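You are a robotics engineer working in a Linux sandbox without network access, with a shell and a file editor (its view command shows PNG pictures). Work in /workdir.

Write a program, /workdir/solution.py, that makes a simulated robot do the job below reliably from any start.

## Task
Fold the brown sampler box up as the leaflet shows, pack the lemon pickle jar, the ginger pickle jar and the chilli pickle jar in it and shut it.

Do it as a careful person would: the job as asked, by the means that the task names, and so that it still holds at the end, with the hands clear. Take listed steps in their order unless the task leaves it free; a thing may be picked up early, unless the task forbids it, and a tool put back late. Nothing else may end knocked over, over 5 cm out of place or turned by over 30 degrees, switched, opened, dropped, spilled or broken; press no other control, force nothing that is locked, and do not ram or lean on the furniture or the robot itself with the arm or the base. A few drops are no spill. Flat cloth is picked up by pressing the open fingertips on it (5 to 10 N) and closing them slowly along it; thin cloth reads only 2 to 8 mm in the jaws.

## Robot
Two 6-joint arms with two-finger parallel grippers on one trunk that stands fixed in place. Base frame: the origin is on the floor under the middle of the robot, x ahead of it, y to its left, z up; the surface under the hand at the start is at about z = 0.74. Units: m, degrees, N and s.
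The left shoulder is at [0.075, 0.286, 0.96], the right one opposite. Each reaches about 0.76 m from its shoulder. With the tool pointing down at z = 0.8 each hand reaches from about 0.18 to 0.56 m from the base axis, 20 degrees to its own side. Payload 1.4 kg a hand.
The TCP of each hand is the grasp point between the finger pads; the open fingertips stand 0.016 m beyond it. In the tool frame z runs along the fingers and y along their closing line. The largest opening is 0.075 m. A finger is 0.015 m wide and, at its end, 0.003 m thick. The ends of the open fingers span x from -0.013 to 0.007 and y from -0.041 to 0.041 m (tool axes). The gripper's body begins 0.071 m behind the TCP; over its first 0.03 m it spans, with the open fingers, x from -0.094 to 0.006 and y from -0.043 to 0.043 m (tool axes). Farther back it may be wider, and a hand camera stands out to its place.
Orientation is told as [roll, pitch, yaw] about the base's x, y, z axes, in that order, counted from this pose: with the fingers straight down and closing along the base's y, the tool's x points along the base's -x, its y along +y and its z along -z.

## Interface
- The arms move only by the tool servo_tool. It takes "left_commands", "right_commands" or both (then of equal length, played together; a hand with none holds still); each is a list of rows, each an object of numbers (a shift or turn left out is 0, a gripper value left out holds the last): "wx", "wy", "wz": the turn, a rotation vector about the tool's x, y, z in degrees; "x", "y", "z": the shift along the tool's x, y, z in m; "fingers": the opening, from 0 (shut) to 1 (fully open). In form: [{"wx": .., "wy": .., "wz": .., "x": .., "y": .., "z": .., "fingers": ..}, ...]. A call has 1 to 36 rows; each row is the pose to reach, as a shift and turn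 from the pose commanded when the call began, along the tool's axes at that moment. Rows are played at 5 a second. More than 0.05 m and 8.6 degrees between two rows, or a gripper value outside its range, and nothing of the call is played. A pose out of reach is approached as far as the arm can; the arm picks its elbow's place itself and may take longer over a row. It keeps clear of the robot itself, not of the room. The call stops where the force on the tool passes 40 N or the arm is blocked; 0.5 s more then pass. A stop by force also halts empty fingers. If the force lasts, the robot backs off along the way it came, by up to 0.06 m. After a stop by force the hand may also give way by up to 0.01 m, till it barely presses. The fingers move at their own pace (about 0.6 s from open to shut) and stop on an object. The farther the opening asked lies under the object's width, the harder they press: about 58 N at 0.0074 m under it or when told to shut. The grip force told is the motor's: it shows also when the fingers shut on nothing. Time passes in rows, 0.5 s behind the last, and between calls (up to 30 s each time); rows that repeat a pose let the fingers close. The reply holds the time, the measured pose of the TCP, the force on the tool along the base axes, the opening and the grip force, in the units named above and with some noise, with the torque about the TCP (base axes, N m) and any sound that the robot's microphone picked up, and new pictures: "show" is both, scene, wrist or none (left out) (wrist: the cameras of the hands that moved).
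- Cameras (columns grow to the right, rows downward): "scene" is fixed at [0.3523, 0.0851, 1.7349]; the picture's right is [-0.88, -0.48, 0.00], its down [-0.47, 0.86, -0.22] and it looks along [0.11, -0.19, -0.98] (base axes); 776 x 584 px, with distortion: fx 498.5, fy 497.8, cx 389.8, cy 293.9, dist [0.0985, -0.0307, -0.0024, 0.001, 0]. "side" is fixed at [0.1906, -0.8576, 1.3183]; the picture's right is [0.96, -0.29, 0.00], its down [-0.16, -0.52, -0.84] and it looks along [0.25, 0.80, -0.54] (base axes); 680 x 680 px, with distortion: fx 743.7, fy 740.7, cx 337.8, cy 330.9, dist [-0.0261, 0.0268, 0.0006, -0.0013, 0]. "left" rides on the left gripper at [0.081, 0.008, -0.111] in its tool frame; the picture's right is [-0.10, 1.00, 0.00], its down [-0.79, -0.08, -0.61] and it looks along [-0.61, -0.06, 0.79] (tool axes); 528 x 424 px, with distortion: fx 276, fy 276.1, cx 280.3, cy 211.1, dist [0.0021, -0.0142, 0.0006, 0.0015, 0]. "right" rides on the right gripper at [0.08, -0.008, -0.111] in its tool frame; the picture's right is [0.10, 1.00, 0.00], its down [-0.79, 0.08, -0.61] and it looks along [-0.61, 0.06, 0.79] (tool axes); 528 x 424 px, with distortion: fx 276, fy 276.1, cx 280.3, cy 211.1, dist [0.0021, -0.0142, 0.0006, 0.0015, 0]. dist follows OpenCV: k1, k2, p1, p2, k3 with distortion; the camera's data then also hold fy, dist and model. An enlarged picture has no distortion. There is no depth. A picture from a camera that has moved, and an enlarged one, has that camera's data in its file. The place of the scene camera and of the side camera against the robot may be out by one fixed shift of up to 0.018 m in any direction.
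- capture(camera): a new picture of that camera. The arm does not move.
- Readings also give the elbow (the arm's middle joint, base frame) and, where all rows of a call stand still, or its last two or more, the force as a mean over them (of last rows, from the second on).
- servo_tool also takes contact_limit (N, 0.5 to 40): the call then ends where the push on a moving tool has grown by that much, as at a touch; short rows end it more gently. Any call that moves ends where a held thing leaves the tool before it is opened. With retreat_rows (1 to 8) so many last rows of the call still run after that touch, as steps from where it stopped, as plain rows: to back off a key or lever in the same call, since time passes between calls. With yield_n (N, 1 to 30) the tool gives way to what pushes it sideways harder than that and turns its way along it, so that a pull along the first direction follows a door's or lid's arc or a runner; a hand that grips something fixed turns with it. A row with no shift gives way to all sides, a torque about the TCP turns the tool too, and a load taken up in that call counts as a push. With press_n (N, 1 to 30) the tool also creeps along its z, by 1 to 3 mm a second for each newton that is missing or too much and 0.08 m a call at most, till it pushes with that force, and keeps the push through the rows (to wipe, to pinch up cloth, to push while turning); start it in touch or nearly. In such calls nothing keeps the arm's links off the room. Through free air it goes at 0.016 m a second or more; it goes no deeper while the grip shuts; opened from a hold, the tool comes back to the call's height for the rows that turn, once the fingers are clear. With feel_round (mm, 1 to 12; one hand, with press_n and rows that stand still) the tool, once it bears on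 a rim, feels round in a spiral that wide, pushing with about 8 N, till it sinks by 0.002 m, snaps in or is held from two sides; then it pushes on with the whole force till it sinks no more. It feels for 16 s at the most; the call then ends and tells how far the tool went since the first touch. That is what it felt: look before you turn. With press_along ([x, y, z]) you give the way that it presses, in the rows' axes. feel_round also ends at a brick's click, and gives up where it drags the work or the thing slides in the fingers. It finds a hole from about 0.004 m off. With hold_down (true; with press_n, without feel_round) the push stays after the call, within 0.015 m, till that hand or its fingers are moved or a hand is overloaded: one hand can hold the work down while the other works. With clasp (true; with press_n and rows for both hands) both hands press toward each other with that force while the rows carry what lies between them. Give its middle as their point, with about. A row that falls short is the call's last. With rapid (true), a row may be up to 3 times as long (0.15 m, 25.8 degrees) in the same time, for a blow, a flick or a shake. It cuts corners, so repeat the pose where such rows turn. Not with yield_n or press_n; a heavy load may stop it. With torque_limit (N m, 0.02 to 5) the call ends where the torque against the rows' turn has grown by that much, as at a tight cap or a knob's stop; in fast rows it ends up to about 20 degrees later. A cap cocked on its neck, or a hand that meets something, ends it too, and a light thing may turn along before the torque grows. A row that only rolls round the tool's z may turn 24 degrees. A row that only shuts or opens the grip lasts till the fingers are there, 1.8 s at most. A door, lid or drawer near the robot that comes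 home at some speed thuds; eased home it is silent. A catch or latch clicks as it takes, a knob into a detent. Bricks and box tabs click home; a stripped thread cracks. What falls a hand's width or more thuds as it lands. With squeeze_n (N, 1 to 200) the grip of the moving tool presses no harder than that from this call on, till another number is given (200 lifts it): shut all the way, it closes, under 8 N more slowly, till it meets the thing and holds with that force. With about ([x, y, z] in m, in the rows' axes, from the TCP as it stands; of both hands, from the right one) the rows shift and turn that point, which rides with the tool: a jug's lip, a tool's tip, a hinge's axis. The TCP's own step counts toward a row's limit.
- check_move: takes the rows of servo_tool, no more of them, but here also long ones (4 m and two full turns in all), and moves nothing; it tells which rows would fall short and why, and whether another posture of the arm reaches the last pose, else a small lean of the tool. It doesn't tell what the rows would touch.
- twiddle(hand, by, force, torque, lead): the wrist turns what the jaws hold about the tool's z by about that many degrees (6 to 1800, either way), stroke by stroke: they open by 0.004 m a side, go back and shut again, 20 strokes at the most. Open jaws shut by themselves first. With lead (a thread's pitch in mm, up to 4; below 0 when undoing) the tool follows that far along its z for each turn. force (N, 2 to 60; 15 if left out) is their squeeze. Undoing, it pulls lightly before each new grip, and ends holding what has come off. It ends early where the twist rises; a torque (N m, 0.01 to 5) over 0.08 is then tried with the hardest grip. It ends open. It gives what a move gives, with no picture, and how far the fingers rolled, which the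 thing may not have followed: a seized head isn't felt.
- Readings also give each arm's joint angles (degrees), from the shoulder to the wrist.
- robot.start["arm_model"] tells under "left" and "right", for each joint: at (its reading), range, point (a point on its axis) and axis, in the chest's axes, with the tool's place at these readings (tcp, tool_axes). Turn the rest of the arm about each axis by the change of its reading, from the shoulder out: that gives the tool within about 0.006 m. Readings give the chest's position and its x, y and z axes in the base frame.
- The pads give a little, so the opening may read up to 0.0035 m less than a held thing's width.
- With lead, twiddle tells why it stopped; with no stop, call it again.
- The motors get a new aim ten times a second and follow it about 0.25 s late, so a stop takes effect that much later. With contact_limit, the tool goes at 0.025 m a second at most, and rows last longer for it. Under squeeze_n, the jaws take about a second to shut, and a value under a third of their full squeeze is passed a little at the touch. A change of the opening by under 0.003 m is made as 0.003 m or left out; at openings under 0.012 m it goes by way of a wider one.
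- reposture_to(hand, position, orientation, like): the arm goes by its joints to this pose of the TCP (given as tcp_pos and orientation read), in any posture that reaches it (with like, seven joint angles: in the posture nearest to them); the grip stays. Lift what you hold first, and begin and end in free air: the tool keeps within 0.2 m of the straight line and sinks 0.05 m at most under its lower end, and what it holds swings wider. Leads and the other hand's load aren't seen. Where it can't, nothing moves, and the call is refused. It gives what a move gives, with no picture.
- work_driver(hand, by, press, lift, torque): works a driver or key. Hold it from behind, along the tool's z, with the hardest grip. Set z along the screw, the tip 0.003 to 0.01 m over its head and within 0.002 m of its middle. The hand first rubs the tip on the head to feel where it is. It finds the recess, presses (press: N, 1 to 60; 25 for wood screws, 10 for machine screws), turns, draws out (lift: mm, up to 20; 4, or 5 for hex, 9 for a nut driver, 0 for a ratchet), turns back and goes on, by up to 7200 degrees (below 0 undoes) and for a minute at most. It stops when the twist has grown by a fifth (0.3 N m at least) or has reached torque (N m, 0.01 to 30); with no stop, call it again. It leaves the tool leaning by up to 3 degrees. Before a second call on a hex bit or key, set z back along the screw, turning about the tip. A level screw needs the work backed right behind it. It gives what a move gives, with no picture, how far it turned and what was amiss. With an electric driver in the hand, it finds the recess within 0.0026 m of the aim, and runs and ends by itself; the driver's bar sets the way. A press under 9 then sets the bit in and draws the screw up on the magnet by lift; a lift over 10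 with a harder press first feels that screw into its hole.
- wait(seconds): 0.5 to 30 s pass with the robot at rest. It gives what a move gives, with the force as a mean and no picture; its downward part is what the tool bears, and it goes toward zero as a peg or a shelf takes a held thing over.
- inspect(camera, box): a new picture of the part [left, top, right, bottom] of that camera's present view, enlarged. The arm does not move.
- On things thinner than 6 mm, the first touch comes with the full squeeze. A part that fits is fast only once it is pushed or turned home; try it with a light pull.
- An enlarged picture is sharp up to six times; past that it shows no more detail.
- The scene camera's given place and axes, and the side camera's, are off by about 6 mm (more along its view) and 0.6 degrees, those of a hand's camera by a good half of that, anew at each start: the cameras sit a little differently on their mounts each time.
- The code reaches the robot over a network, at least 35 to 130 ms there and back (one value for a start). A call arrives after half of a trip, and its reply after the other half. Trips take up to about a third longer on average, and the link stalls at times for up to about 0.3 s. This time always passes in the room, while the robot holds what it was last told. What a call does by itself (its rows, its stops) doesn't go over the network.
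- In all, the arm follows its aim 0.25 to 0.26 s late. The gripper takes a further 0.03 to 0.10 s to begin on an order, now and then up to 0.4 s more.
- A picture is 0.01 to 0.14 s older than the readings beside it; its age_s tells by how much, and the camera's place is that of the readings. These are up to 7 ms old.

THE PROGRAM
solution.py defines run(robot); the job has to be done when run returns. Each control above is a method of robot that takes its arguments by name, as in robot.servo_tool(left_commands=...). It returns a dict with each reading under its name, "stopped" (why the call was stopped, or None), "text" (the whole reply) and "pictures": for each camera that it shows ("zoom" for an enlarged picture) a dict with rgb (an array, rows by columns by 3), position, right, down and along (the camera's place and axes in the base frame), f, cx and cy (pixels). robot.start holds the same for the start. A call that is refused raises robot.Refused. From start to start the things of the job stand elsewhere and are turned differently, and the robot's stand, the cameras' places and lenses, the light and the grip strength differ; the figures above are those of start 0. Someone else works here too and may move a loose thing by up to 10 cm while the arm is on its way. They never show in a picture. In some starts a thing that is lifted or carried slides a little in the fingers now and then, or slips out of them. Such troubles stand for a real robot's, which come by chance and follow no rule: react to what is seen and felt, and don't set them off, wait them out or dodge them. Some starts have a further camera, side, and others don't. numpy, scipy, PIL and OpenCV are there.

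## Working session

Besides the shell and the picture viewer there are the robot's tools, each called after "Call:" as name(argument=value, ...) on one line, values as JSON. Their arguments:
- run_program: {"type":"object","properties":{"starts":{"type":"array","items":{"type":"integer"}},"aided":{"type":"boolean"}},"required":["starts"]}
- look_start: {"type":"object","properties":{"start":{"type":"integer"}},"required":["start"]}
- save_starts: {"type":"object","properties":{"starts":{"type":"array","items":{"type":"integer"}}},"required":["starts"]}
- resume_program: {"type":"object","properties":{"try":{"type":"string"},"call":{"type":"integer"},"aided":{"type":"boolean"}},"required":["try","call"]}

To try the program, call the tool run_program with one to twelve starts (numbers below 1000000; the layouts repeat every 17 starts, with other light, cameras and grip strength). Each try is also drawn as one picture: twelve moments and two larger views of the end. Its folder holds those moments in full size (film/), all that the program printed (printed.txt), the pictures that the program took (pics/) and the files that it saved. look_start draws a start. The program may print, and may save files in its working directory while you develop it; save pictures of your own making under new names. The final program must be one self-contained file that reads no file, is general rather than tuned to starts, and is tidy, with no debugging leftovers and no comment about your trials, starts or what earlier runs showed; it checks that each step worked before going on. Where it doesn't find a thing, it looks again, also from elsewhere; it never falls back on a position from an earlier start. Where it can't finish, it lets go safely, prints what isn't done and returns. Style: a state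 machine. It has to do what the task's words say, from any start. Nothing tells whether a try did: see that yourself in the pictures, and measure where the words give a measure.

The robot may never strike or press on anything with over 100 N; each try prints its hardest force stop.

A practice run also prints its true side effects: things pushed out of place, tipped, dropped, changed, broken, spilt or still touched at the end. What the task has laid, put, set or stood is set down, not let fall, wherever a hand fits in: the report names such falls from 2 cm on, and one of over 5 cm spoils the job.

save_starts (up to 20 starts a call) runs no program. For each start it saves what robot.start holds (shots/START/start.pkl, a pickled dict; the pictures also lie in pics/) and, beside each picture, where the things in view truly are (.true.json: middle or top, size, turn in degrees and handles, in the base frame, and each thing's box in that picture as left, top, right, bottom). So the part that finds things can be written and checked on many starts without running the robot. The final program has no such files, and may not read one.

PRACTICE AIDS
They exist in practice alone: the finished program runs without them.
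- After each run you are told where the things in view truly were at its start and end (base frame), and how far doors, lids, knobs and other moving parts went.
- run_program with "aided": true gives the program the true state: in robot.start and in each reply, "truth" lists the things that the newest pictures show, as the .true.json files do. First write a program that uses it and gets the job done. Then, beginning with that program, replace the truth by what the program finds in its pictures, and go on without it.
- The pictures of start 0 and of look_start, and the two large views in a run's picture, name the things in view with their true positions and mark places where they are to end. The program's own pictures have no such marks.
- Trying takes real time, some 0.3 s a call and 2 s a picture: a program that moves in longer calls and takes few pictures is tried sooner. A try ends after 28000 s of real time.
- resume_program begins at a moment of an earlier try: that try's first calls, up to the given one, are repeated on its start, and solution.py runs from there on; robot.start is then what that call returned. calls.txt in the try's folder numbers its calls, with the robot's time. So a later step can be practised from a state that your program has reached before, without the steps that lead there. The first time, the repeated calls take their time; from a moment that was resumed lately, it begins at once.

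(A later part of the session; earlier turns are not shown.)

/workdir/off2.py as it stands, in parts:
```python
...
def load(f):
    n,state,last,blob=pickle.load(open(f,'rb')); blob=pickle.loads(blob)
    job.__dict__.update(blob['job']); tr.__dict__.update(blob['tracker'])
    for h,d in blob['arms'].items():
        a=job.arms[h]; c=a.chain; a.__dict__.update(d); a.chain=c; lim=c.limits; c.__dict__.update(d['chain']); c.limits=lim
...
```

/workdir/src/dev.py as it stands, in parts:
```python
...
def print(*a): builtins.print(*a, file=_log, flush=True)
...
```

```bash
cd /workdir; cat > t63.py <<'E'
from off2 import *
for n in (18,31,41,50,52,59,64,85,96,101,129,198,274):
    load('runs/117_start186/snap%03d.pkl'%n); f=lambda v:' '.join('%4.1f'%a for a in v)
    print('%3d'%n,'S',f(tr.x[20:23]),'R',f(tr.x[53:56]),'|',f(tr.x[56:59]),'|',f(tr.x[59:62]),'|',f(tr.x[68:74]),'| L',f(tr.x[26:29]),'|',f(tr.x[32:35]))
import os
print('final |x| max per run (j456 R, j456 L, base R, base L)')
for d in sorted(glob.glob('runs/11[3457]_start*')):
    s=sorted(glob.glob(d+'/snap*.pkl'))
    if len(s)>8:
        load(s[-1]); print(d[5:],' '.join('%4.1f'%a for a in np.r_[tr.x[59:62],tr.x[32:35]]*1.9),'|%.1f %.1f %.1f'%tuple(np.abs(tr.x[k:k+3]).max() for k in (53,26,20)),end=' ;  ' if int(d[-1])%2 else '\n')
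E
python3 t63.py
```

```text
 18 S -0.9  0.3 -1.7 R  0.0  0.0  0.0 |  0.0  0.0  0.0 |  0.0  0.0  0.0 |  0.0  0.0  0.0  0.0  0.0  0.0 | L  0.5 -0.5  0.3 |  0.8  0.5 -1.1
 31 S -1.2  0.3 -1.6 R  0.0  0.0  0.0 |  0.0  0.0  0.0 |  0.0  0.0  0.0 |  0.0  0.0  0.0  0.0  0.0  0.0 | L  0.8 -0.5  0.4 |  1.0  0.2 -1.2
 41 S -1.9  0.2 -1.8 R  2.8 -1.0  0.2 | -0.8  0.9 -1.5 |  3.6 -1.2 -1.3 |  0.0 -0.5 -0.2 -0.2 -0.0 -0.0 | L  0.3  0.0  0.4 |  1.1  0.2 -1.3
 50 S -1.9  0.2 -1.8 R  2.9 -0.7  0.2 | -0.6  0.7 -1.5 |  3.9 -1.1 -1.2 |  0.0 -0.5 -0.3 -0.7 -0.3 -0.1 | L  0.2 -0.1  0.4 |  1.1  0.2 -1.3
 52 S -1.9  0.2 -1.8 R  3.0 -0.7  0.2 | -0.6  0.6 -1.5 |  4.0 -1.1 -1.1 |  0.0 -0.4 -0.3 -0.8 -0.3 -0.1 | L  0.2 -0.1  0.3 |  1.1  0.2 -1.3
 59 S -2.1 -0.3 -1.6 R  3.3 -0.9  0.0 | -1.6 -0.5 -1.6 |  4.2 -1.5 -1.1 |  0.0 -0.5 -0.3 -0.8 -0.1 -0.1 | L  0.4 -0.6  0.4 |  1.1  0.2 -1.3
 64 S -2.3 -0.3 -1.5 R  3.4 -1.0  0.2 | -1.1  0.1 -1.3 |  4.1 -1.2 -1.3 |  0.0 -0.7 -0.4 -0.6 -0.1 -0.2 | L  0.4 -0.5  0.4 |  1.1  0.2 -1.3
 85 S -2.7 -0.4 -1.3 R  4.1 -0.6 -0.2 | -1.0 -0.3 -1.9 |  4.6 -1.5 -1.5 |  0.0 -0.2 -0.5 -0.5 -0.2 -0.3 | L  0.3 -0.6  0.4 |  1.1  0.2 -1.3
 96 S -3.5  0.4 -1.2 R  3.7  0.5 -0.1 | -0.9 -0.3 -1.8 |  4.7 -1.6 -1.5 |  0.0 -0.4 -0.6 -0.8  0.1  0.1 | L -0.3  0.5  0.4 |  1.2  0.2 -1.3
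101 S -3.7  0.5 -1.1 R  3.8  0.2 -0.3 | -0.7 -0.6 -1.4 |  4.7 -1.6 -1.3 |  0.0 -0.1 -1.2 -1.7  0.3  0.1 | L -0.2  0.6  0.4 |  1.2  0.2 -1.3
129 S -4.0  0.7 -1.2 R  4.5  0.6 -0.4 | -0.3 -0.2 -0.6 |  5.0 -1.4 -1.0 |  0.0  0.2 -1.5 -1.5  0.1  0.7 | L -0.0  0.6 -0.5 |  1.5  0.1 -1.3
198 S -4.7  1.6 -1.2 R  3.8  0.5 -0.3 | -0.0 -0.4 -0.4 |  5.0 -1.4 -0.9 |  0.0 -0.1 -2.0 -0.6 -0.5  1.0 | L -0.6  1.0 -0.2 |  1.3  0.1 -1.4
274 S -4.7  1.7 -1.2 R  4.3  0.6 -0.4 |  0.3 -0.6 -0.6 |  5.0 -1.5 -0.9 |  0.0 -0.3 -2.9 -0.6 -0.7  1.0 | L -0.2  1.0 -0.3 |  1.3  0.2 -1.4
final |x| max per run (j456 R, j456 L, base R, base L)
113_start142 -1.7  2.4  4.3 -4.9 -0.1 -0.1 |0.9 0.9 1.7
113_start144  1.3  0.0 -1.1 -1.8 -1.8  3.9 |1.0 0.8 1.5
113_start145  1.9 -0.1  0.2  2.0 -3.3  1.6 |1.2 2.0 1.5 ;  113_start146  0.6  2.0  2.8 -2.2  1.9 -3.7 |1.2 0.4 0.8
113_start147  1.2  0.1  2.5  4.2 -0.7 -0.7 |0.8 2.1 1.5 ;  113_start148 -1.0 -1.3  0.4  1.4  1.8 -0.4 |0.5 1.4 1.5
113_start149  1.4  2.0  1.6  3.2 -1.0  0.6 |0.3 1.3 2.2 ;  113_start150 -0.5 -1.1 -2.5  3.1 -0.2  1.1 |0.7 3.0 1.6
115_start147  1.4  0.2  2.4  4.0 -0.8 -0.7 |0.6 1.3 1.6 ;  115_start150 -0.2 -1.2 -2.5  2.9 -0.6  1.1 |1.7 3.0 2.0
115_start153  1.7  0.2  1.3 -1.7 -0.9  1.3 |1.8 0.5 0.5 ;  115_start155  2.0  1.0 -2.7 -1.6 -1.1 -0.2 |1.6 1.4 2.0 ;  115_start156 -1.8 -1.0  0.6 -3.3 -1.9 -1.8 |0.9 1.0 0.9
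115_start163  0.6  1.9  2.4 -2.4  1.8 -3.5 |0.3 1.1 1.4 ;  115_start168  1.5  1.9 -0.5 -0.6 -1.4  1.1 |1.4 1.2 0.9
115_start169  9.5 -3.2 -2.3  1.8  0.3 -2.3 |4.8 1.4 2.0 ;  117_start171  0.3  0.4  1.5  2.2 -1.4 -0.1 |0.9 1.2 1.4 ;  117_start175  4.0 -0.4  1.4  2.5 -1.3 -1.0 |0.9 0.8 1.4 ;  117_start178  1.3  0.1 -1.3 -1.7 -1.8  4.2 |0.6 1.1 3.6
117_start180  0.7  1.8  2.5 -1.9  1.8 -4.2 |0.9 1.5 1.9
117_start182 -1.3 -1.5  0.6  1.5  1.6 -0.7 |0.5 1.1 2.2
117_start183  1.4  1.9  1.4  3.7 -1.8 -0.1 |0.5 0.9 0.7 ;  117_start186  9.5 -2.8 -1.6  2.4  0.3 -2.7 |4.3 1.0 4.7
```

```bash
cd /workdir; ls runs/117_start186/pics | head -8; ls runs/117_start186/pics | grep -c right.png; ls runs/117_start186/pics | grep -c true; python3 -c "
import json,glob
f=sorted(glob.glob('runs/117_start186/pics/*right.json'))[3]; print(f,json.load(open(f)))"; cat t27.py | head -30; ls runs/117_start186 | grep -v "^a[0-9]\|^snap"
```

```text
000_left.json
000_left.png
000_right.json
000_right.png
000_scene.json
000_scene.png
000_side.json
000_side.png
48
0
runs/117_start186/pics/042_right.json {'position': [0.3738, -0.1833, 0.8996], 'right': [-0.8462, 0.5308, 0.0467], 'down': [0.398, 0.5714, 0.7177], 'along': [0.3543, 0.6259, -0.6948], 'f': 276.0, 'cx': 280.3, 'cy': 211.1, 'fy': 276.1, 'dist': [0.0021, -0.0142, 0.0006, 0.0015, 0], 'model': 'radial', 'age_s': 0.031}
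exec(open('off2.py').read())
from PIL import Image
import os
lay=pickle.load(open('lay.pkl','rb'))
def pics():
    for d in sorted(glob.glob('runs/*_start*')):
        no=int(d.split('/')[1][:3]); st=int(d.split('start')[1])
        if no<75 or not os.path.exists(d+'/snap000.pkl'): continue
        for f in sorted(glob.glob(d+'/pics/*.png')):
            n=int(os.path.basename(f)[:3]); cam=f[:-4].split('_')[-1]
            if n<=16 and cam in('left','right','scene'): yield f,st,cam
    for i in range(17):
        for cam in('left','right','scene'): yield f'shots/{i}/pics/000_{cam}.png',i,cam
def loadpic(f):
    j=json.load(open(f[:-4]+'.json')); j['rgb']=np.array(Image.open(f).convert('RGB')); p=Picture(j); return p,Frame(p.position,p.axes)
if __name__=='__main__':
    print(lay[0]['jars']); S=collections.defaultdict(list); miss=[]; false=[]; n=0
    for f,st,cam in pics():
        p,eye=loadpic(f); J=lay[st%17]['jars']
        for jar in LIDS:
            true=np.r_[(J[jar] if isinstance(J,dict) else J[list(LIDS).index(jar)])[:2],LID_HEIGHT]; X=eye.local(true)/1000; uv=p.pixels(X); r=spot_lid(p,eye,jar); n+=1
            if r is not None and np.linalg.norm(r[0][:2]-true[:2])<.02+.12*X[2]:
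                uv=p.pixels(eye.local(r[0])/1000).round().astype(int); 
                if (uv>3).all(): S[jar].append(np.r_[p.rgb[uv[1]-2:uv[1]+3,uv[0]-2:uv[0]+3].reshape(-1,3).mean(0),r[1]*100])
            elif r is not None: false.append((f,jar,r[0].round(2).tolist(),round(r[1],2)))
            elif X[2]>0 and 25<uv[0]<p.rgb.shape[1]-25 and 25<uv[1]<(p.rgb.shape[0]-25 if cam=='scene' else 190): miss.append((f,jar,uv))
    for jar,s in S.items():
        s=np.array(s); print(jar,len(s),'r-b',np.percentile(s[:,0]-s[:,2],[0,2,10,50,100]),'fit',np.percentile(s[:,3],[0,2,10,50]))
    print(n,len(miss),len(false)); [print(x) for x in false]
    T=[]
calls.txt
film
film.png
log.txt
pics
printed.txt
solution.py
trace.txt
```

```bash
cd /workdir && ls && wc -l src/*.py
```

```text
br.py
e.py
e1.py
e10.py
e11.py
e12.py
e13.py
e14.py
e15.py
e16.py
e17.py
e18.py
e19.py
e2.py
e20.py
e21.py
e22.py
e23.py
e24.py
e25.py
e26.py
e27.py
e28.py
e29.py
e3.py
e30.py
e4.py
e5.py
e6.py
e7.py
e8.py
e9.py
ed.py
final_113.py
fit.py
geo.py
go.sh
good_close.py
good_jars.py
kin.py
lay.pkl
leaf.pkl
lib0.py
lib1.py
lp.py
mc.py
mk.sh
off.py
off2.py
old_m4_job.py
pics
prim.py
rect.py
rs.py
runs
sheet.py
shots
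show.sh
solution.py
src
srch.py
start0
t.py
t1.py
t10.py
t11.py
t12.py
t13.py
t14.py
t15.py
t16.py
t2.py
t20.py
t21.py
t22.py
t23.py
t24.py
t25.py
t26.py
t27.py
t28.py
t29.py
t3.py
t30.py
t31.py
t32.py
t33.py
t34.py
t35.py
t36.py
t37.py
t38.py
t39.py
t4.py
t40.py
t41.py
t42.py
t43.py
t44.py
t45.py
t46.py
t47.py
t48.py
t49.py
t5.py
t50.py
t51.py
t52.py
t53.py
t54.py
t55.py
t56.py
t57.py
t58.py
t59.py
t6.py
t60.py
t61.py
t62.py
t63.py
t7.py
t8.py
t9.py
tk.py
topview.py
v
x1.py
x10.py
x2.py
x3.py
x4.py
x5.py
x6.py
x7.py
x8.py
x9.py
   138 src/dev.py
    29 src/dry.py
   185 src/m0_geo.py
   121 src/m1_box.py
   347 src/m2_see.py
   446 src/m3_rig.py
   480 src/m4_hands.py
   604 src/m5_job.py
    82 src/m6_run.py
  2432 total
```

```bash
cd /workdir && cat src/m3_rig.py
```

```text
# ---------------------------------------------------------------- where things are

class Trouble(Exception):
    """A step did not work."""


def require(condition, problem):
    if not condition:
        raise Trouble(problem)


def error_modes(chain, q):
    """How the fingertips' true pose departs from the read one, per standard deviation of each cause."""
    tip, R, points, axes = chain.forward(q)
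    J = chain.jacobian(q)[2] * RAD
    shift, swing = np.vstack([np.eye(3), np.zeros((3, 3))]) / 1000, np.vstack([np.zeros((3, 3)), np.eye(3)]) * RAD
    load = np.cross(axes, tip - R[:, 2] * 0.12 - points)[:, 2] * 9.81
    base = swing - np.vstack([skew(tip - points[0]), np.zeros((3, 3))]) * RAD
    return np.hstack([shift * 6.3, base * 0.65, J[:, 3:] * 1.9, shift @ frame(axes[5], axes[4]), swing @ R * 0.3,
                      J * load * [0.06, 0.06, 0.06, 0.8, 0.8, 0.8], shift * 1.5, swing * 0.35])


class Tracker:
    """A Kalman filter over the box's pose and creases, the errors of the arms and the fixed camera, and the jars."""
    SOURCE = {'scene': slice(20, 26), 'left': slice(26, 53), 'right': slice(53, 80)}
    JAR = {jar: 80 + 2 * i for i, jar in enumerate(LIDS)}

    def __init__(self):
        self.x = np.zeros(86)
        self.x[:3] = 0.4, -0.1, TABLE
        self.P = np.diag(np.r_[0.02, 0.02, 0.001, 0.002, 0.002, 0.06, np.full(14, 0.005), np.ones(66)] ** 2)
        self.posture = dict.fromkeys(HANDS, np.zeros(6))
        self.outline, self.locked, self.leaflet = Outline(), set(), None

    @staticmethod
    def placed(x):
        return Frame(x[:3], turn([x[3], x[4], 0]) @ turn([0, 0, x[5]]))

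    @property
    def state(self):
        return self.x.copy(), self.P.copy()

    @state.setter
    def state(self, state):
        self.x, self.P = state[0].copy(), state[1].copy()

    @property
    def box(self):
        return self.placed(self.x.copy())

    @box.setter
    def box(self, box):
        self.x[:3], self.x[3:5] = box.origin, rotvec(box.axes @ rot(UP, -self.heading))[:2]

    @property
    def heading(self):
        return self.x[5] / RAD

    def angle(self, name):
        return self.x[5 + NAMES.index(name)] / RAD

    def panel(self, name, box=None, **creases):
        """The frame in which a panel has its coordinates of the flat blank; the box may be given another frame or other angles."""
        angles, box = [creases.get(crease, self.angle(crease)) * RAD for crease in NAMES[1:]], box or self.box
        R, t = (part[NAMES.index(name)] for part in unfold(angles))
        return Frame(box.point(t), box.axes @ R)

    def surface(self):
        return self.outline.surface(self.x[6:20])

    def reset(self, i, value, spread):
        self.P[i], self.P[:, i] = 0, 0
        self.x[i], self.P[i, i] = value, spread ** 2

    def expect(self, name, angle, spread):
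        self.reset(5 + NAMES.index(name), angle * RAD, spread * RAD)

    def put(self, x, y, heading, spread):
        for i, value, scale in ((0, x, 0.001), (1, y, 0.001), (5, heading * RAD, 0.25 * RAD)):
            self.reset(i, value, spread * scale)

    def loosen(self, spread, **creases):
        """Allows for the box having slid by about this many millimetres, and for creases having moved, unless they are locked."""
        self.P[[0, 1, 5], [0, 1, 5]] += (spread * np.array([0.001, 0.001, 0.25 * RAD])) ** 2
        for name in creases.keys() - self.locked:
            self.P[5 + NAMES.index(name), 5 + NAMES.index(name)] += (creases[name] * RAD) ** 2

    def lock(self, name, angle):
        self.expect(name, angle, 0.3)
        self.locked.add(name)

    def kept(self, hand, q):
        """The share of the arm's local error at the last look that still holds in this posture."""
        return math.exp(-np.sum((q - self.posture[hand]) ** 2))

    def error(self, hand, chain, q):
        return error_modes(chain, q) @ (self.x[self.SOURCE[hand]] * np.r_[np.ones(21), np.full(6, self.kept(hand, q))])

    def arrive(self, hand, q):
        local, kept = np.arange(self.SOURCE[hand].stop - 6, self.SOURCE[hand].stop), 0.9 * self.kept(hand, q)
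        self.x[local] *= kept
        self.P[local] *= kept
        self.P[:, local] *= kept
        self.P[local, local] += 1 - kept ** 2
        self.posture[hand] = q

    def observe(self, view):
        """Updates the state from a view, if the box's edges are found in it; gives the fit or None."""
        self.loosen(0, **{name: 1 for name in NAMES[1:] if abs(self.angle(name)) > 6})
        M = np.zeros((26, len(self.x)))
        M[:20, :20], M[20:, self.SOURCE[view.camera]] = np.eye(20), view.modes

        def place(y):
            box, eye = self.placed(y), view.eye(y[20:])
            return y[6:20], eye.axes.T @ box.axes, eye.local(box.origin) / 1000

        y, S = M @ self.x, M @ self.P @ M.T
        fit = fit_outline(view.picture, y, S, box_outline(self.outline, place), card_edges)
        if fit is None or fit['weight'].sum() < 3:
            return None
        fit['score'] = (fit['support'] - 0.4) @ fit['weight']
        fit['weight'] *= np.where(fit['tags'][:, 1], 0.25, 1)
        fit['quality'] = np.average(fit['support'], weights=fit['weight'])
        if fit['quality'] < 0.5:
            return None
        gain = np.linalg.solve(S + np.eye(26) * 1e-13, M @ self.P).T
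        self.x = self.x + gain @ (fit['x'] - y)
        self.P = self.P + gain @ (fit['P'] - S) @ gain.T
        self.P = (self.P + self.P.T) / 2
        return fit

    def jar(self, jar):
        return np.r_[self.x[self.JAR[jar]:][:2], TABLE]

    def put_jar(self, jar, place, spread):
        for k in (0, 1):
            self.reset(self.JAR[jar] + k, place[k], spread / 1000)

    def sight(self, view, jar):
        """Updates the state from where a view shows a jar's lid; tells whether it does."""
        found = spot_lid(view.picture, self.eye(view), jar)
        if found is None:
            return False
        seen, i = self.eye(view).local(found[0]), self.JAR[jar]

        def miss(x):
            X = view.eye(view.modes @ x[self.SOURCE[view.camera]]).local((x[i], x[i + 1], LID_HEIGHT))
            return X[:2] * seen[2] / X[2] - seen[:2]

        for moved in (np.linalg.norm(found[0][:2] - self.x[i:i + 2]) > 0.15, True):
            if moved and found[1] > CLEAR_LID and self.P[i, i] < 0.5:
                return False
            if moved:
                self.put_jar(jar, found[0], 100)
            error = miss(self.x)
            H = np.array([miss(self.x + d) - error for d in np.eye(len(self.x)) * 1e-5]).T / 1e-5
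            S = H @ self.P @ H.T + np.eye(2) * found[1] ** 2
            if error @ np.linalg.solve(S, error) < 14:
                break
        gain = np.linalg.solve(S, H @ self.P).T
        self.x, self.P = self.x - gain @ error, self.P - gain @ S @ gain.T
        return True

    def eye(self, view):
        return view.eye(view.modes @ self.x[self.SOURCE[view.camera]])


class View(collections.namedtuple('View', 'camera picture carrier mount modes')):
    """A picture with the read pose of what carries its camera, the mount on that, and the modes of its error."""

    def eye(self, error):
        R = turn(error[3:]) @ self.carrier.axes
        return Frame(self.carrier.origin + error[:3] + R @ self.mount[0], R @ self.mount[1])


# ---------------------------------------------------------------- the robot

CHEST = np.array([[-0.1, -0.43, 0.80], [0.15, 0.43, 0.89]])
HEAD = np.array([[-0.15, -0.15, 0.89], [0.05, 0.15, 1.5]])


def hand_balls(opening):
    """Balls that cover a hand, in the tool's axes from between the fingertips: x, y, z and radius."""
    finger = [(x, y + opening / 2, z, r) for x, y, z, r in (
        (2, 2, -5, 5), (-9, 2, -5, 5), (1, 4, -16, 6), (-17, 3, -16, 6), (0, 6, -29, 8), (-28, 4, -29, 7),
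        (-3, 9, -45, 11), (-40, 5, -44, 9), (-6, 12, -65, 15), (-56, 6, -61, 11), (-74, 6, -77, 12))]
    finger += [(-15, 26, -100, 24), (-72, 22, -100, 22)]
    middle = [(-35, 0, -110, 28), (0, 0, -135, 36), (0, 0, -175, 45), (50, 0, -140, 12), (90, 0, -138, 20)]
    return np.array(finger + [(x, -y, z, r) for x, y, z, r in finger] + middle) / 1000


class Arm:
    """One arm: its kinematics, its camera's mount, its last readings and the pose last commanded."""
    STIFFNESS = np.array([250, 400, 350, 11, 12, 10.0])

    def __init__(self, name, start, tracker):
        self.name, self.tracker = name, tracker
        self.chain = Chain(start['arm_model'][name], np.array(start['chest position']))
        self.read(start)
        self.command, self.stopped = self.reading, False
        picture, (tip, R) = Picture(start['pictures'][name]), self.reading
        self.nominal = R.T @ (picture.position - tip), R.T @ picture.axes
        self.mount = fit_mount(picture, *self.nominal)

    def read(self, reply):
        def value(key):
            return np.array(reply[f'{self.name}_{key}'])
        R = Rotation.from_euler('xyz', value('orientation'), degrees=True).as_matrix() @ DOWN
        self.reading = value('tcp_pos') + R[:, 2] * TIP, R
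        self.joints = value('joint angles')
        self.q = self.joints[Chain.JOINTS] * RAD
        self.width, self.grip, self.force = float(value('width')) * 1000, float(value('grip_force')), value('ft_force')

    @property
    def pose(self):
        """Where the fingertips truly are."""
        return self.true_pose(self.q, *self.reading)

    @property
    def astray(self):
        return np.linalg.norm(self.command[0] - self.reading[0])

    def true_pose(self, q, tip, R):
        error = self.tracker.error(self.name, self.chain, q)
        return Aim(tip + error[:3], turn(error[3:]) @ R)

    def radial(self, point):
        return bearing(point - self.chain.points[0])

    def distance(self, point):
        return np.linalg.norm((point - self.chain.points[0])[:2])

    def solve(self, aim, q=None):
        """Posture and margin to the limits for an aim, and the pose to command so that the soft joints give its force."""
        q = self.chain.inverse(aim.tip, aim.R, q)[0]
        error = self.tracker.error(self.name, self.chain, q)
        q, margin = self.chain.inverse(aim.tip - error[:3], turn(-error[3:]) @ aim.R, q)
        bent = q
        if aim.force is not None:
            lever = np.zeros(3) if aim.at is None else aim.at - aim.tip
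            bent = q + self.chain.jacobian(q)[2].T @ np.r_[aim.force, np.cross(lever, aim.force)] / self.STIFFNESS
        return q, margin, self.chain.forward(np.clip(bent, *self.chain.limits.T))[:2]

    def balls(self, Q, opening, errors=None):
        """Centres and radii of balls that cover the hand and the arm, for a stack of postures with these errors of pose."""
        errors = self.errors(Q) if errors is None else errors
        tip, R, points, axes = self.chain.forward(Q)
        hand, k = hand_balls(opening), np.linspace(0, 1, 5)[:, None]
        offsets = hand[:, :3] @ R.transpose(0, 2, 1)
        links = [points[:, None, a] * (1 - k) + points[:, None, a + 1] * k for a in (2, 3)]
        links.append(points[:, None, 4] - axes[:, None, 4] * self.chain.axes[0, 2] * 0.045)
        centres = np.concatenate([(tip + errors[:, :3])[:, None] + offsets + np.cross(errors[:, None, 3:], offsets)] + links, 1)
        return centres, np.r_[hand[:, 3], np.full(5, 0.05), np.full(5, 0.045), 0.038]

    def errors(self, Q):
        return np.array([self.tracker.error(self.name, self.chain, q) for q in Q])


class Rig:
    """Moves the arms through aims and takes pictures."""

    def __init__(self, robot, tracker):
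        self.robot, self.tracker, self.heard = robot, tracker, ''
        self.arms = {name: Arm(name, robot.start, tracker) for name in HANDS}
        self.scene = {key: value for key, value in robot.start['pictures']['scene'].items() if key != 'rgb'}
        self.scene_size = robot.start['pictures']['scene']['rgb'].shape[1::-1]

    def rows(self, ways, pace):
        """Evenly spaced commands for each hand, with the hands' aims kept in step."""
        rows = {name: [] for name in ways}
        last = {name: (self.arms[name].command, self.arms[name].q) for name in ways}
        for i in range(max(map(len, ways.values()))):
            legs = {}
            for name, aims in ways.items():
                aim, (begin, q) = aims[min(i, len(aims) - 1)], last[name]
                if aim.tip is not None:
                    q, margin, end = self.arms[name].solve(aim, q)
                    require(margin > -3, 'a pose is out of reach')
                    last[name] = end, q
                end = last[name][0]
                legs[name] = begin, end[0] - begin[0], rotvec(begin[1].T @ end[1]), aim.opening
            n = math.ceil(max(max(np.linalg.norm(d) / 0.04, np.linalg.norm(w) / (8.4 * RAD), 0.01) for _, d, w, _ in legs.values()) / pace)
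            for name, ((tip, R), d, w, opening) in legs.items():
                rows[name] += [(tip + d * k / n, R @ turn(w * k / n), opening) for k in range(1, n + 1)]
        return rows

    def move(self, ways, pace=1.0, holding=False, **options):
        """Plays the aims of one hand or both. Unless a hand is holding a jar, card that leaves the jaws ends nothing."""
        rows = self.rows(ways, pace)
        while any(rows.values()):
            commands = {}
            for name, poses in rows.items():
                tip0, R0 = self.arms[name].command
                commands[name + '_commands'] = [
                    dict(zip(('x', 'y', 'z', 'wx', 'wy', 'wz'), np.r_[R0.T @ (tip - tip0 - (R - R0)[:, 2] * TIP), rotvec(R0.T @ R) / RAD].tolist()),
                         **({} if opening is None else {'fingers': float(np.clip(opening / 75, 0, 1))}))
                    for tip, R, opening in poses[:36]]
            reply = self.take(self.call('servo_tool', **commands, **options))
            row = re.search(r'stopped in row (\d+)', reply['text'])
            missed = any(float(far) > 0.008 or float(askew) > 4 for far, askew in re.findall(r'short by ([\d.]+) m and ([\d.]+)', reply['text']))
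            done, short = int(row.group(1)) if row else 36, reply['stopped'] or missed
            for name, arm in self.arms.items():
                if name in rows:
                    arm.command = rows[name][:done][-1][:2]
                if (short or 'now the measured one' in reply['text']) and (name in rows or f'{name} hand' in reply['text']):
                    arm.command, arm.stopped = arm.reading, True
                arm.stopped |= name in rows and 'short by' in reply['text']
            if short:
                require('held thing left' in reply['text'] and not holding, reply['stopped'] or 'a pose is out of reach')
                rows = {name: self.bridge(self.arms[name].command, poses[min(done, len(poses) - 1):]) for name, poses in rows.items()}
            else:
                rows = {name: poses[36:] for name, poses in rows.items()}

    @staticmethod
    def bridge(begin, poses):
        """The remaining commands, led into from where a stop left the hand."""
        (tip, R), (end_tip, end_R, opening) = begin, poses[0]
        return [(tip + (end_tip - tip) * k, R @ turn(rotvec(R.T @ end_R) * k), opening) for k in (1 / 3, 2 / 3)] + poses

    def settle(self, hand):
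        """Commands the pose of a hand in free air outright, where the pose that its rows count from is known only roughly."""
        arm = self.arms[hand]
        if arm.stopped or arm.astray > 0.004:
            tip, R = arm.command
            with contextlib.suppress(Trouble):
                self.take(self.call('reposture_to', hand=hand, position=(tip - R[:, 2] * TIP).tolist(), like=arm.joints.tolist(),
                                    orientation=Rotation.from_matrix(R @ DOWN).as_euler('xyz', degrees=True).tolist()))
                arm.stopped = False

    def call(self, control, **arguments):
        try:
            reply = getattr(self.robot, control)(**arguments)
        except self.robot.Refused as refusal:
            raise Trouble(str(refusal)) from refusal
        self.heard += reply['text']
        return reply

    def take(self, reply):
        for arm in self.arms.values():
            arm.read(reply)
        return reply

    def wait(self, seconds):
        self.take(self.call('wait', seconds=seconds))

    def view(self, camera, centre=None, half=0.3):
        """A new view, with the robot masked out; the fixed camera's may be enlarged round a point."""
        if centre is None or camera in HANDS:
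            reply = self.call('capture', camera=camera)
        else:
            X = np.array([self.scene[key] for key in ('right', 'down', 'along')]) @ (centre - self.scene['position'])
            uv, reach = X[:2] / X[2] * self.scene['f'] + [self.scene['cx'], self.scene['cy']], half * self.scene['f'] / X[2]
            window = np.r_[np.maximum(uv - reach, 0), np.minimum(uv + reach, self.scene_size)].astype(int).tolist()
            reply = self.call('inspect', camera=camera, box=window)
        picture = Picture(reply['pictures'].get('zoom') or reply['pictures'][camera])
        if camera in HANDS:
            arm = self.arms[camera]
            if arm.width > 74 and arm.mount[2] < 0.9:
                arm.mount = max(arm.mount, fit_mount(picture, *arm.nominal), key=lambda mount: mount[2])
            self.tracker.arrive(camera, arm.q)
            R = picture.axes @ arm.nominal[1].T
            view = View(camera, picture, Frame(picture.position - R @ arm.nominal[0], R), arm.mount, error_modes(arm.chain, arm.q))
            for piece in hand_pieces(arm.width):
                picture.hide((piece - arm.mount[0]) @ arm.mount[1], 1)
        else:
            view = View(camera, picture, Frame(picture.position, picture.axes), (np.zeros(3), np.eye(3)),
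                        np.diag([0.008] * 3 + [0.6 * RAD] * 3))
        eye = self.tracker.eye(view)
        picture.hide(eye.local(np.array(list(itertools.product(*CHEST.T)))) / 1000, 3)
        for name, arm in self.arms.items():
            if name != camera:
                centres, radii = arm.balls(arm.q[None], arm.width)
                picture.hide_balls(eye.local(centres[0]) / 1000, radii + 0.012)
        return view


class Planner:
    """Finds ways for an arm that keep clear of the room, the box, the jars and the other arm."""

    def __init__(self, rig, hand, jars, depth, opening, load=0):
        self.depth, self.leaflet = depth, rig.tracker.leaflet
        self.arm, self.opening, self.load, self.jars = rig.arms[hand], opening, load, np.reshape(list(jars), (-1, 3))
        other = rig.arms[HANDS[1 - HANDS.index(hand)]]
        centres, radii = other.balls(other.q[None], other.width)
        self.other = centres[0, radii > 0.0105], radii[radii > 0.0105] + 0.012
        self.card = cKDTree(rig.tracker.box.point(rig.tracker.surface()))

    def gaps(self, Q, errors=None):
        """For each posture, the least gap to each kind of obstacle."""
        C, r = self.arm.balls(Q, self.opening, errors)
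        if self.load:
            C, r = np.concatenate([C, C[:, [0, 13]].mean(1)[:, None]], 1), np.r_[r, self.load]
        x, y, z = C.transpose(2, 0, 1)
        jar = np.hypot(np.maximum(np.linalg.norm(C[..., None, :2] - self.jars[:, :2], axis=-1) - 0.022, 0),
                       np.maximum(z - TABLE - 0.04, 0)[..., None]).min(2, initial=1)
        leaflet = (0.69 + 0.75 * (z - TABLE) - x + y) * 0.62
        if self.leaflet:
            across, _, before = standing(*self.leaflet).local(C).transpose(2, 0, 1)
            leaflet = np.max([before, np.abs(across) - LEAFLET[0] / 2], 0) / 1000 - 0.008
        gaps = dict(table=z - TABLE, wall=(self.depth + 0.07 - x - y) * 0.71, jar=jar, leaflet=np.maximum(leaflet, z - TABLE - 0.27),
                    chest=np.linalg.norm(C - np.clip(C, *CHEST), axis=-1) - 0.25 * r,
                    head=np.linalg.norm(C - np.clip(C, *HEAD), axis=-1),
                    card=np.minimum(self.card.query(C, distance_upper_bound=0.09)[0], 0.09) - HALF / 1000,
                    arm=(np.linalg.norm(C[:, :, None] - self.other[0], axis=-1) - self.other[1]).min(2))
        return {kind: (gap - r).min(1) for kind, gap in gaps.items()}

    def rate(self, aims, ignore=()):
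        """The least gap in millimetres along these aims. An arm that is nearly stretched counts as a small gap."""
        Q, q = [], None
        for aim in aims:
            q, margin, _ = self.arm.solve(aim, q)
            if margin < 0:
                return -1000
            Q.append(q)
        gaps = dict(self.gaps(np.array(Q)), elbow=(np.array(Q)[:, 2] / RAD - Chain.ELBOW_EASY) / 1000)
        return min(gap.min() * 1000 for kind, gap in gaps.items() if kind not in ignore)

    def route(self, goal):
        """Postures from the present one to the goal, and how badly they cut into the wanted gaps."""
        chain, rng = self.arm.chain, np.random.default_rng(0)
        ends = np.array([self.arm.q, goal])
        end_tips, end_gaps, end_errors = chain.forward(ends)[0], self.gaps(ends), self.arm.errors(ends)

        def dense(vias, degrees):
            knots = [ends[0], *vias, ends[1]]
            return np.vstack([np.linspace(a, b, int(np.abs(b - a).max() / (degrees * RAD)) + 2)[1:] for a, b in zip(knots, knots[1:])])

        def cost(vias):
            Q = dense(vias, 2.5)
            travelled = np.linalg.norm(chain.forward(Q)[0][:, None] - end_tips, axis=2)
            short = sum(np.maximum(np.minimum(0.03, (end_gaps[kind] + 0.25 * travelled).min(1)) - 0.003 - gap, 0).sum()
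                        for kind, gap in self.gaps(Q, np.linspace(*end_errors, len(Q))).items())
            return short * 3000 + len(Q), short

        low, high = np.maximum(chain.limits[:, 0] + 0.05, [-3, -3, Chain.ELBOW_EASY * RAD, -3, 0.25, -3]), chain.limits[:, 1] - [0.05, 0.05, 0.1, 0.05, 0.25, 0.05]
        vias, best = [], cost([])
        for k in range(500 if best[1] > 0 else 0):
            fresh = k < 100 or not len(vias)
            around = np.linspace(*ends, 5)[1:4] if fresh else vias
            trial = around + rng.normal(size=(3, 6)) * (0.08 if fresh else rng.choice([0.03, 0.12]))
            trial = np.clip(trial + rng.normal(size=6) * (0.35 if fresh else 0.04), low, high)
            if (result := cost(trial)) < best:
                vias, best = trial, result
            if k > 160 and best[1] < 0.001:
                break
        return dense(vias, 6), best[1]
```

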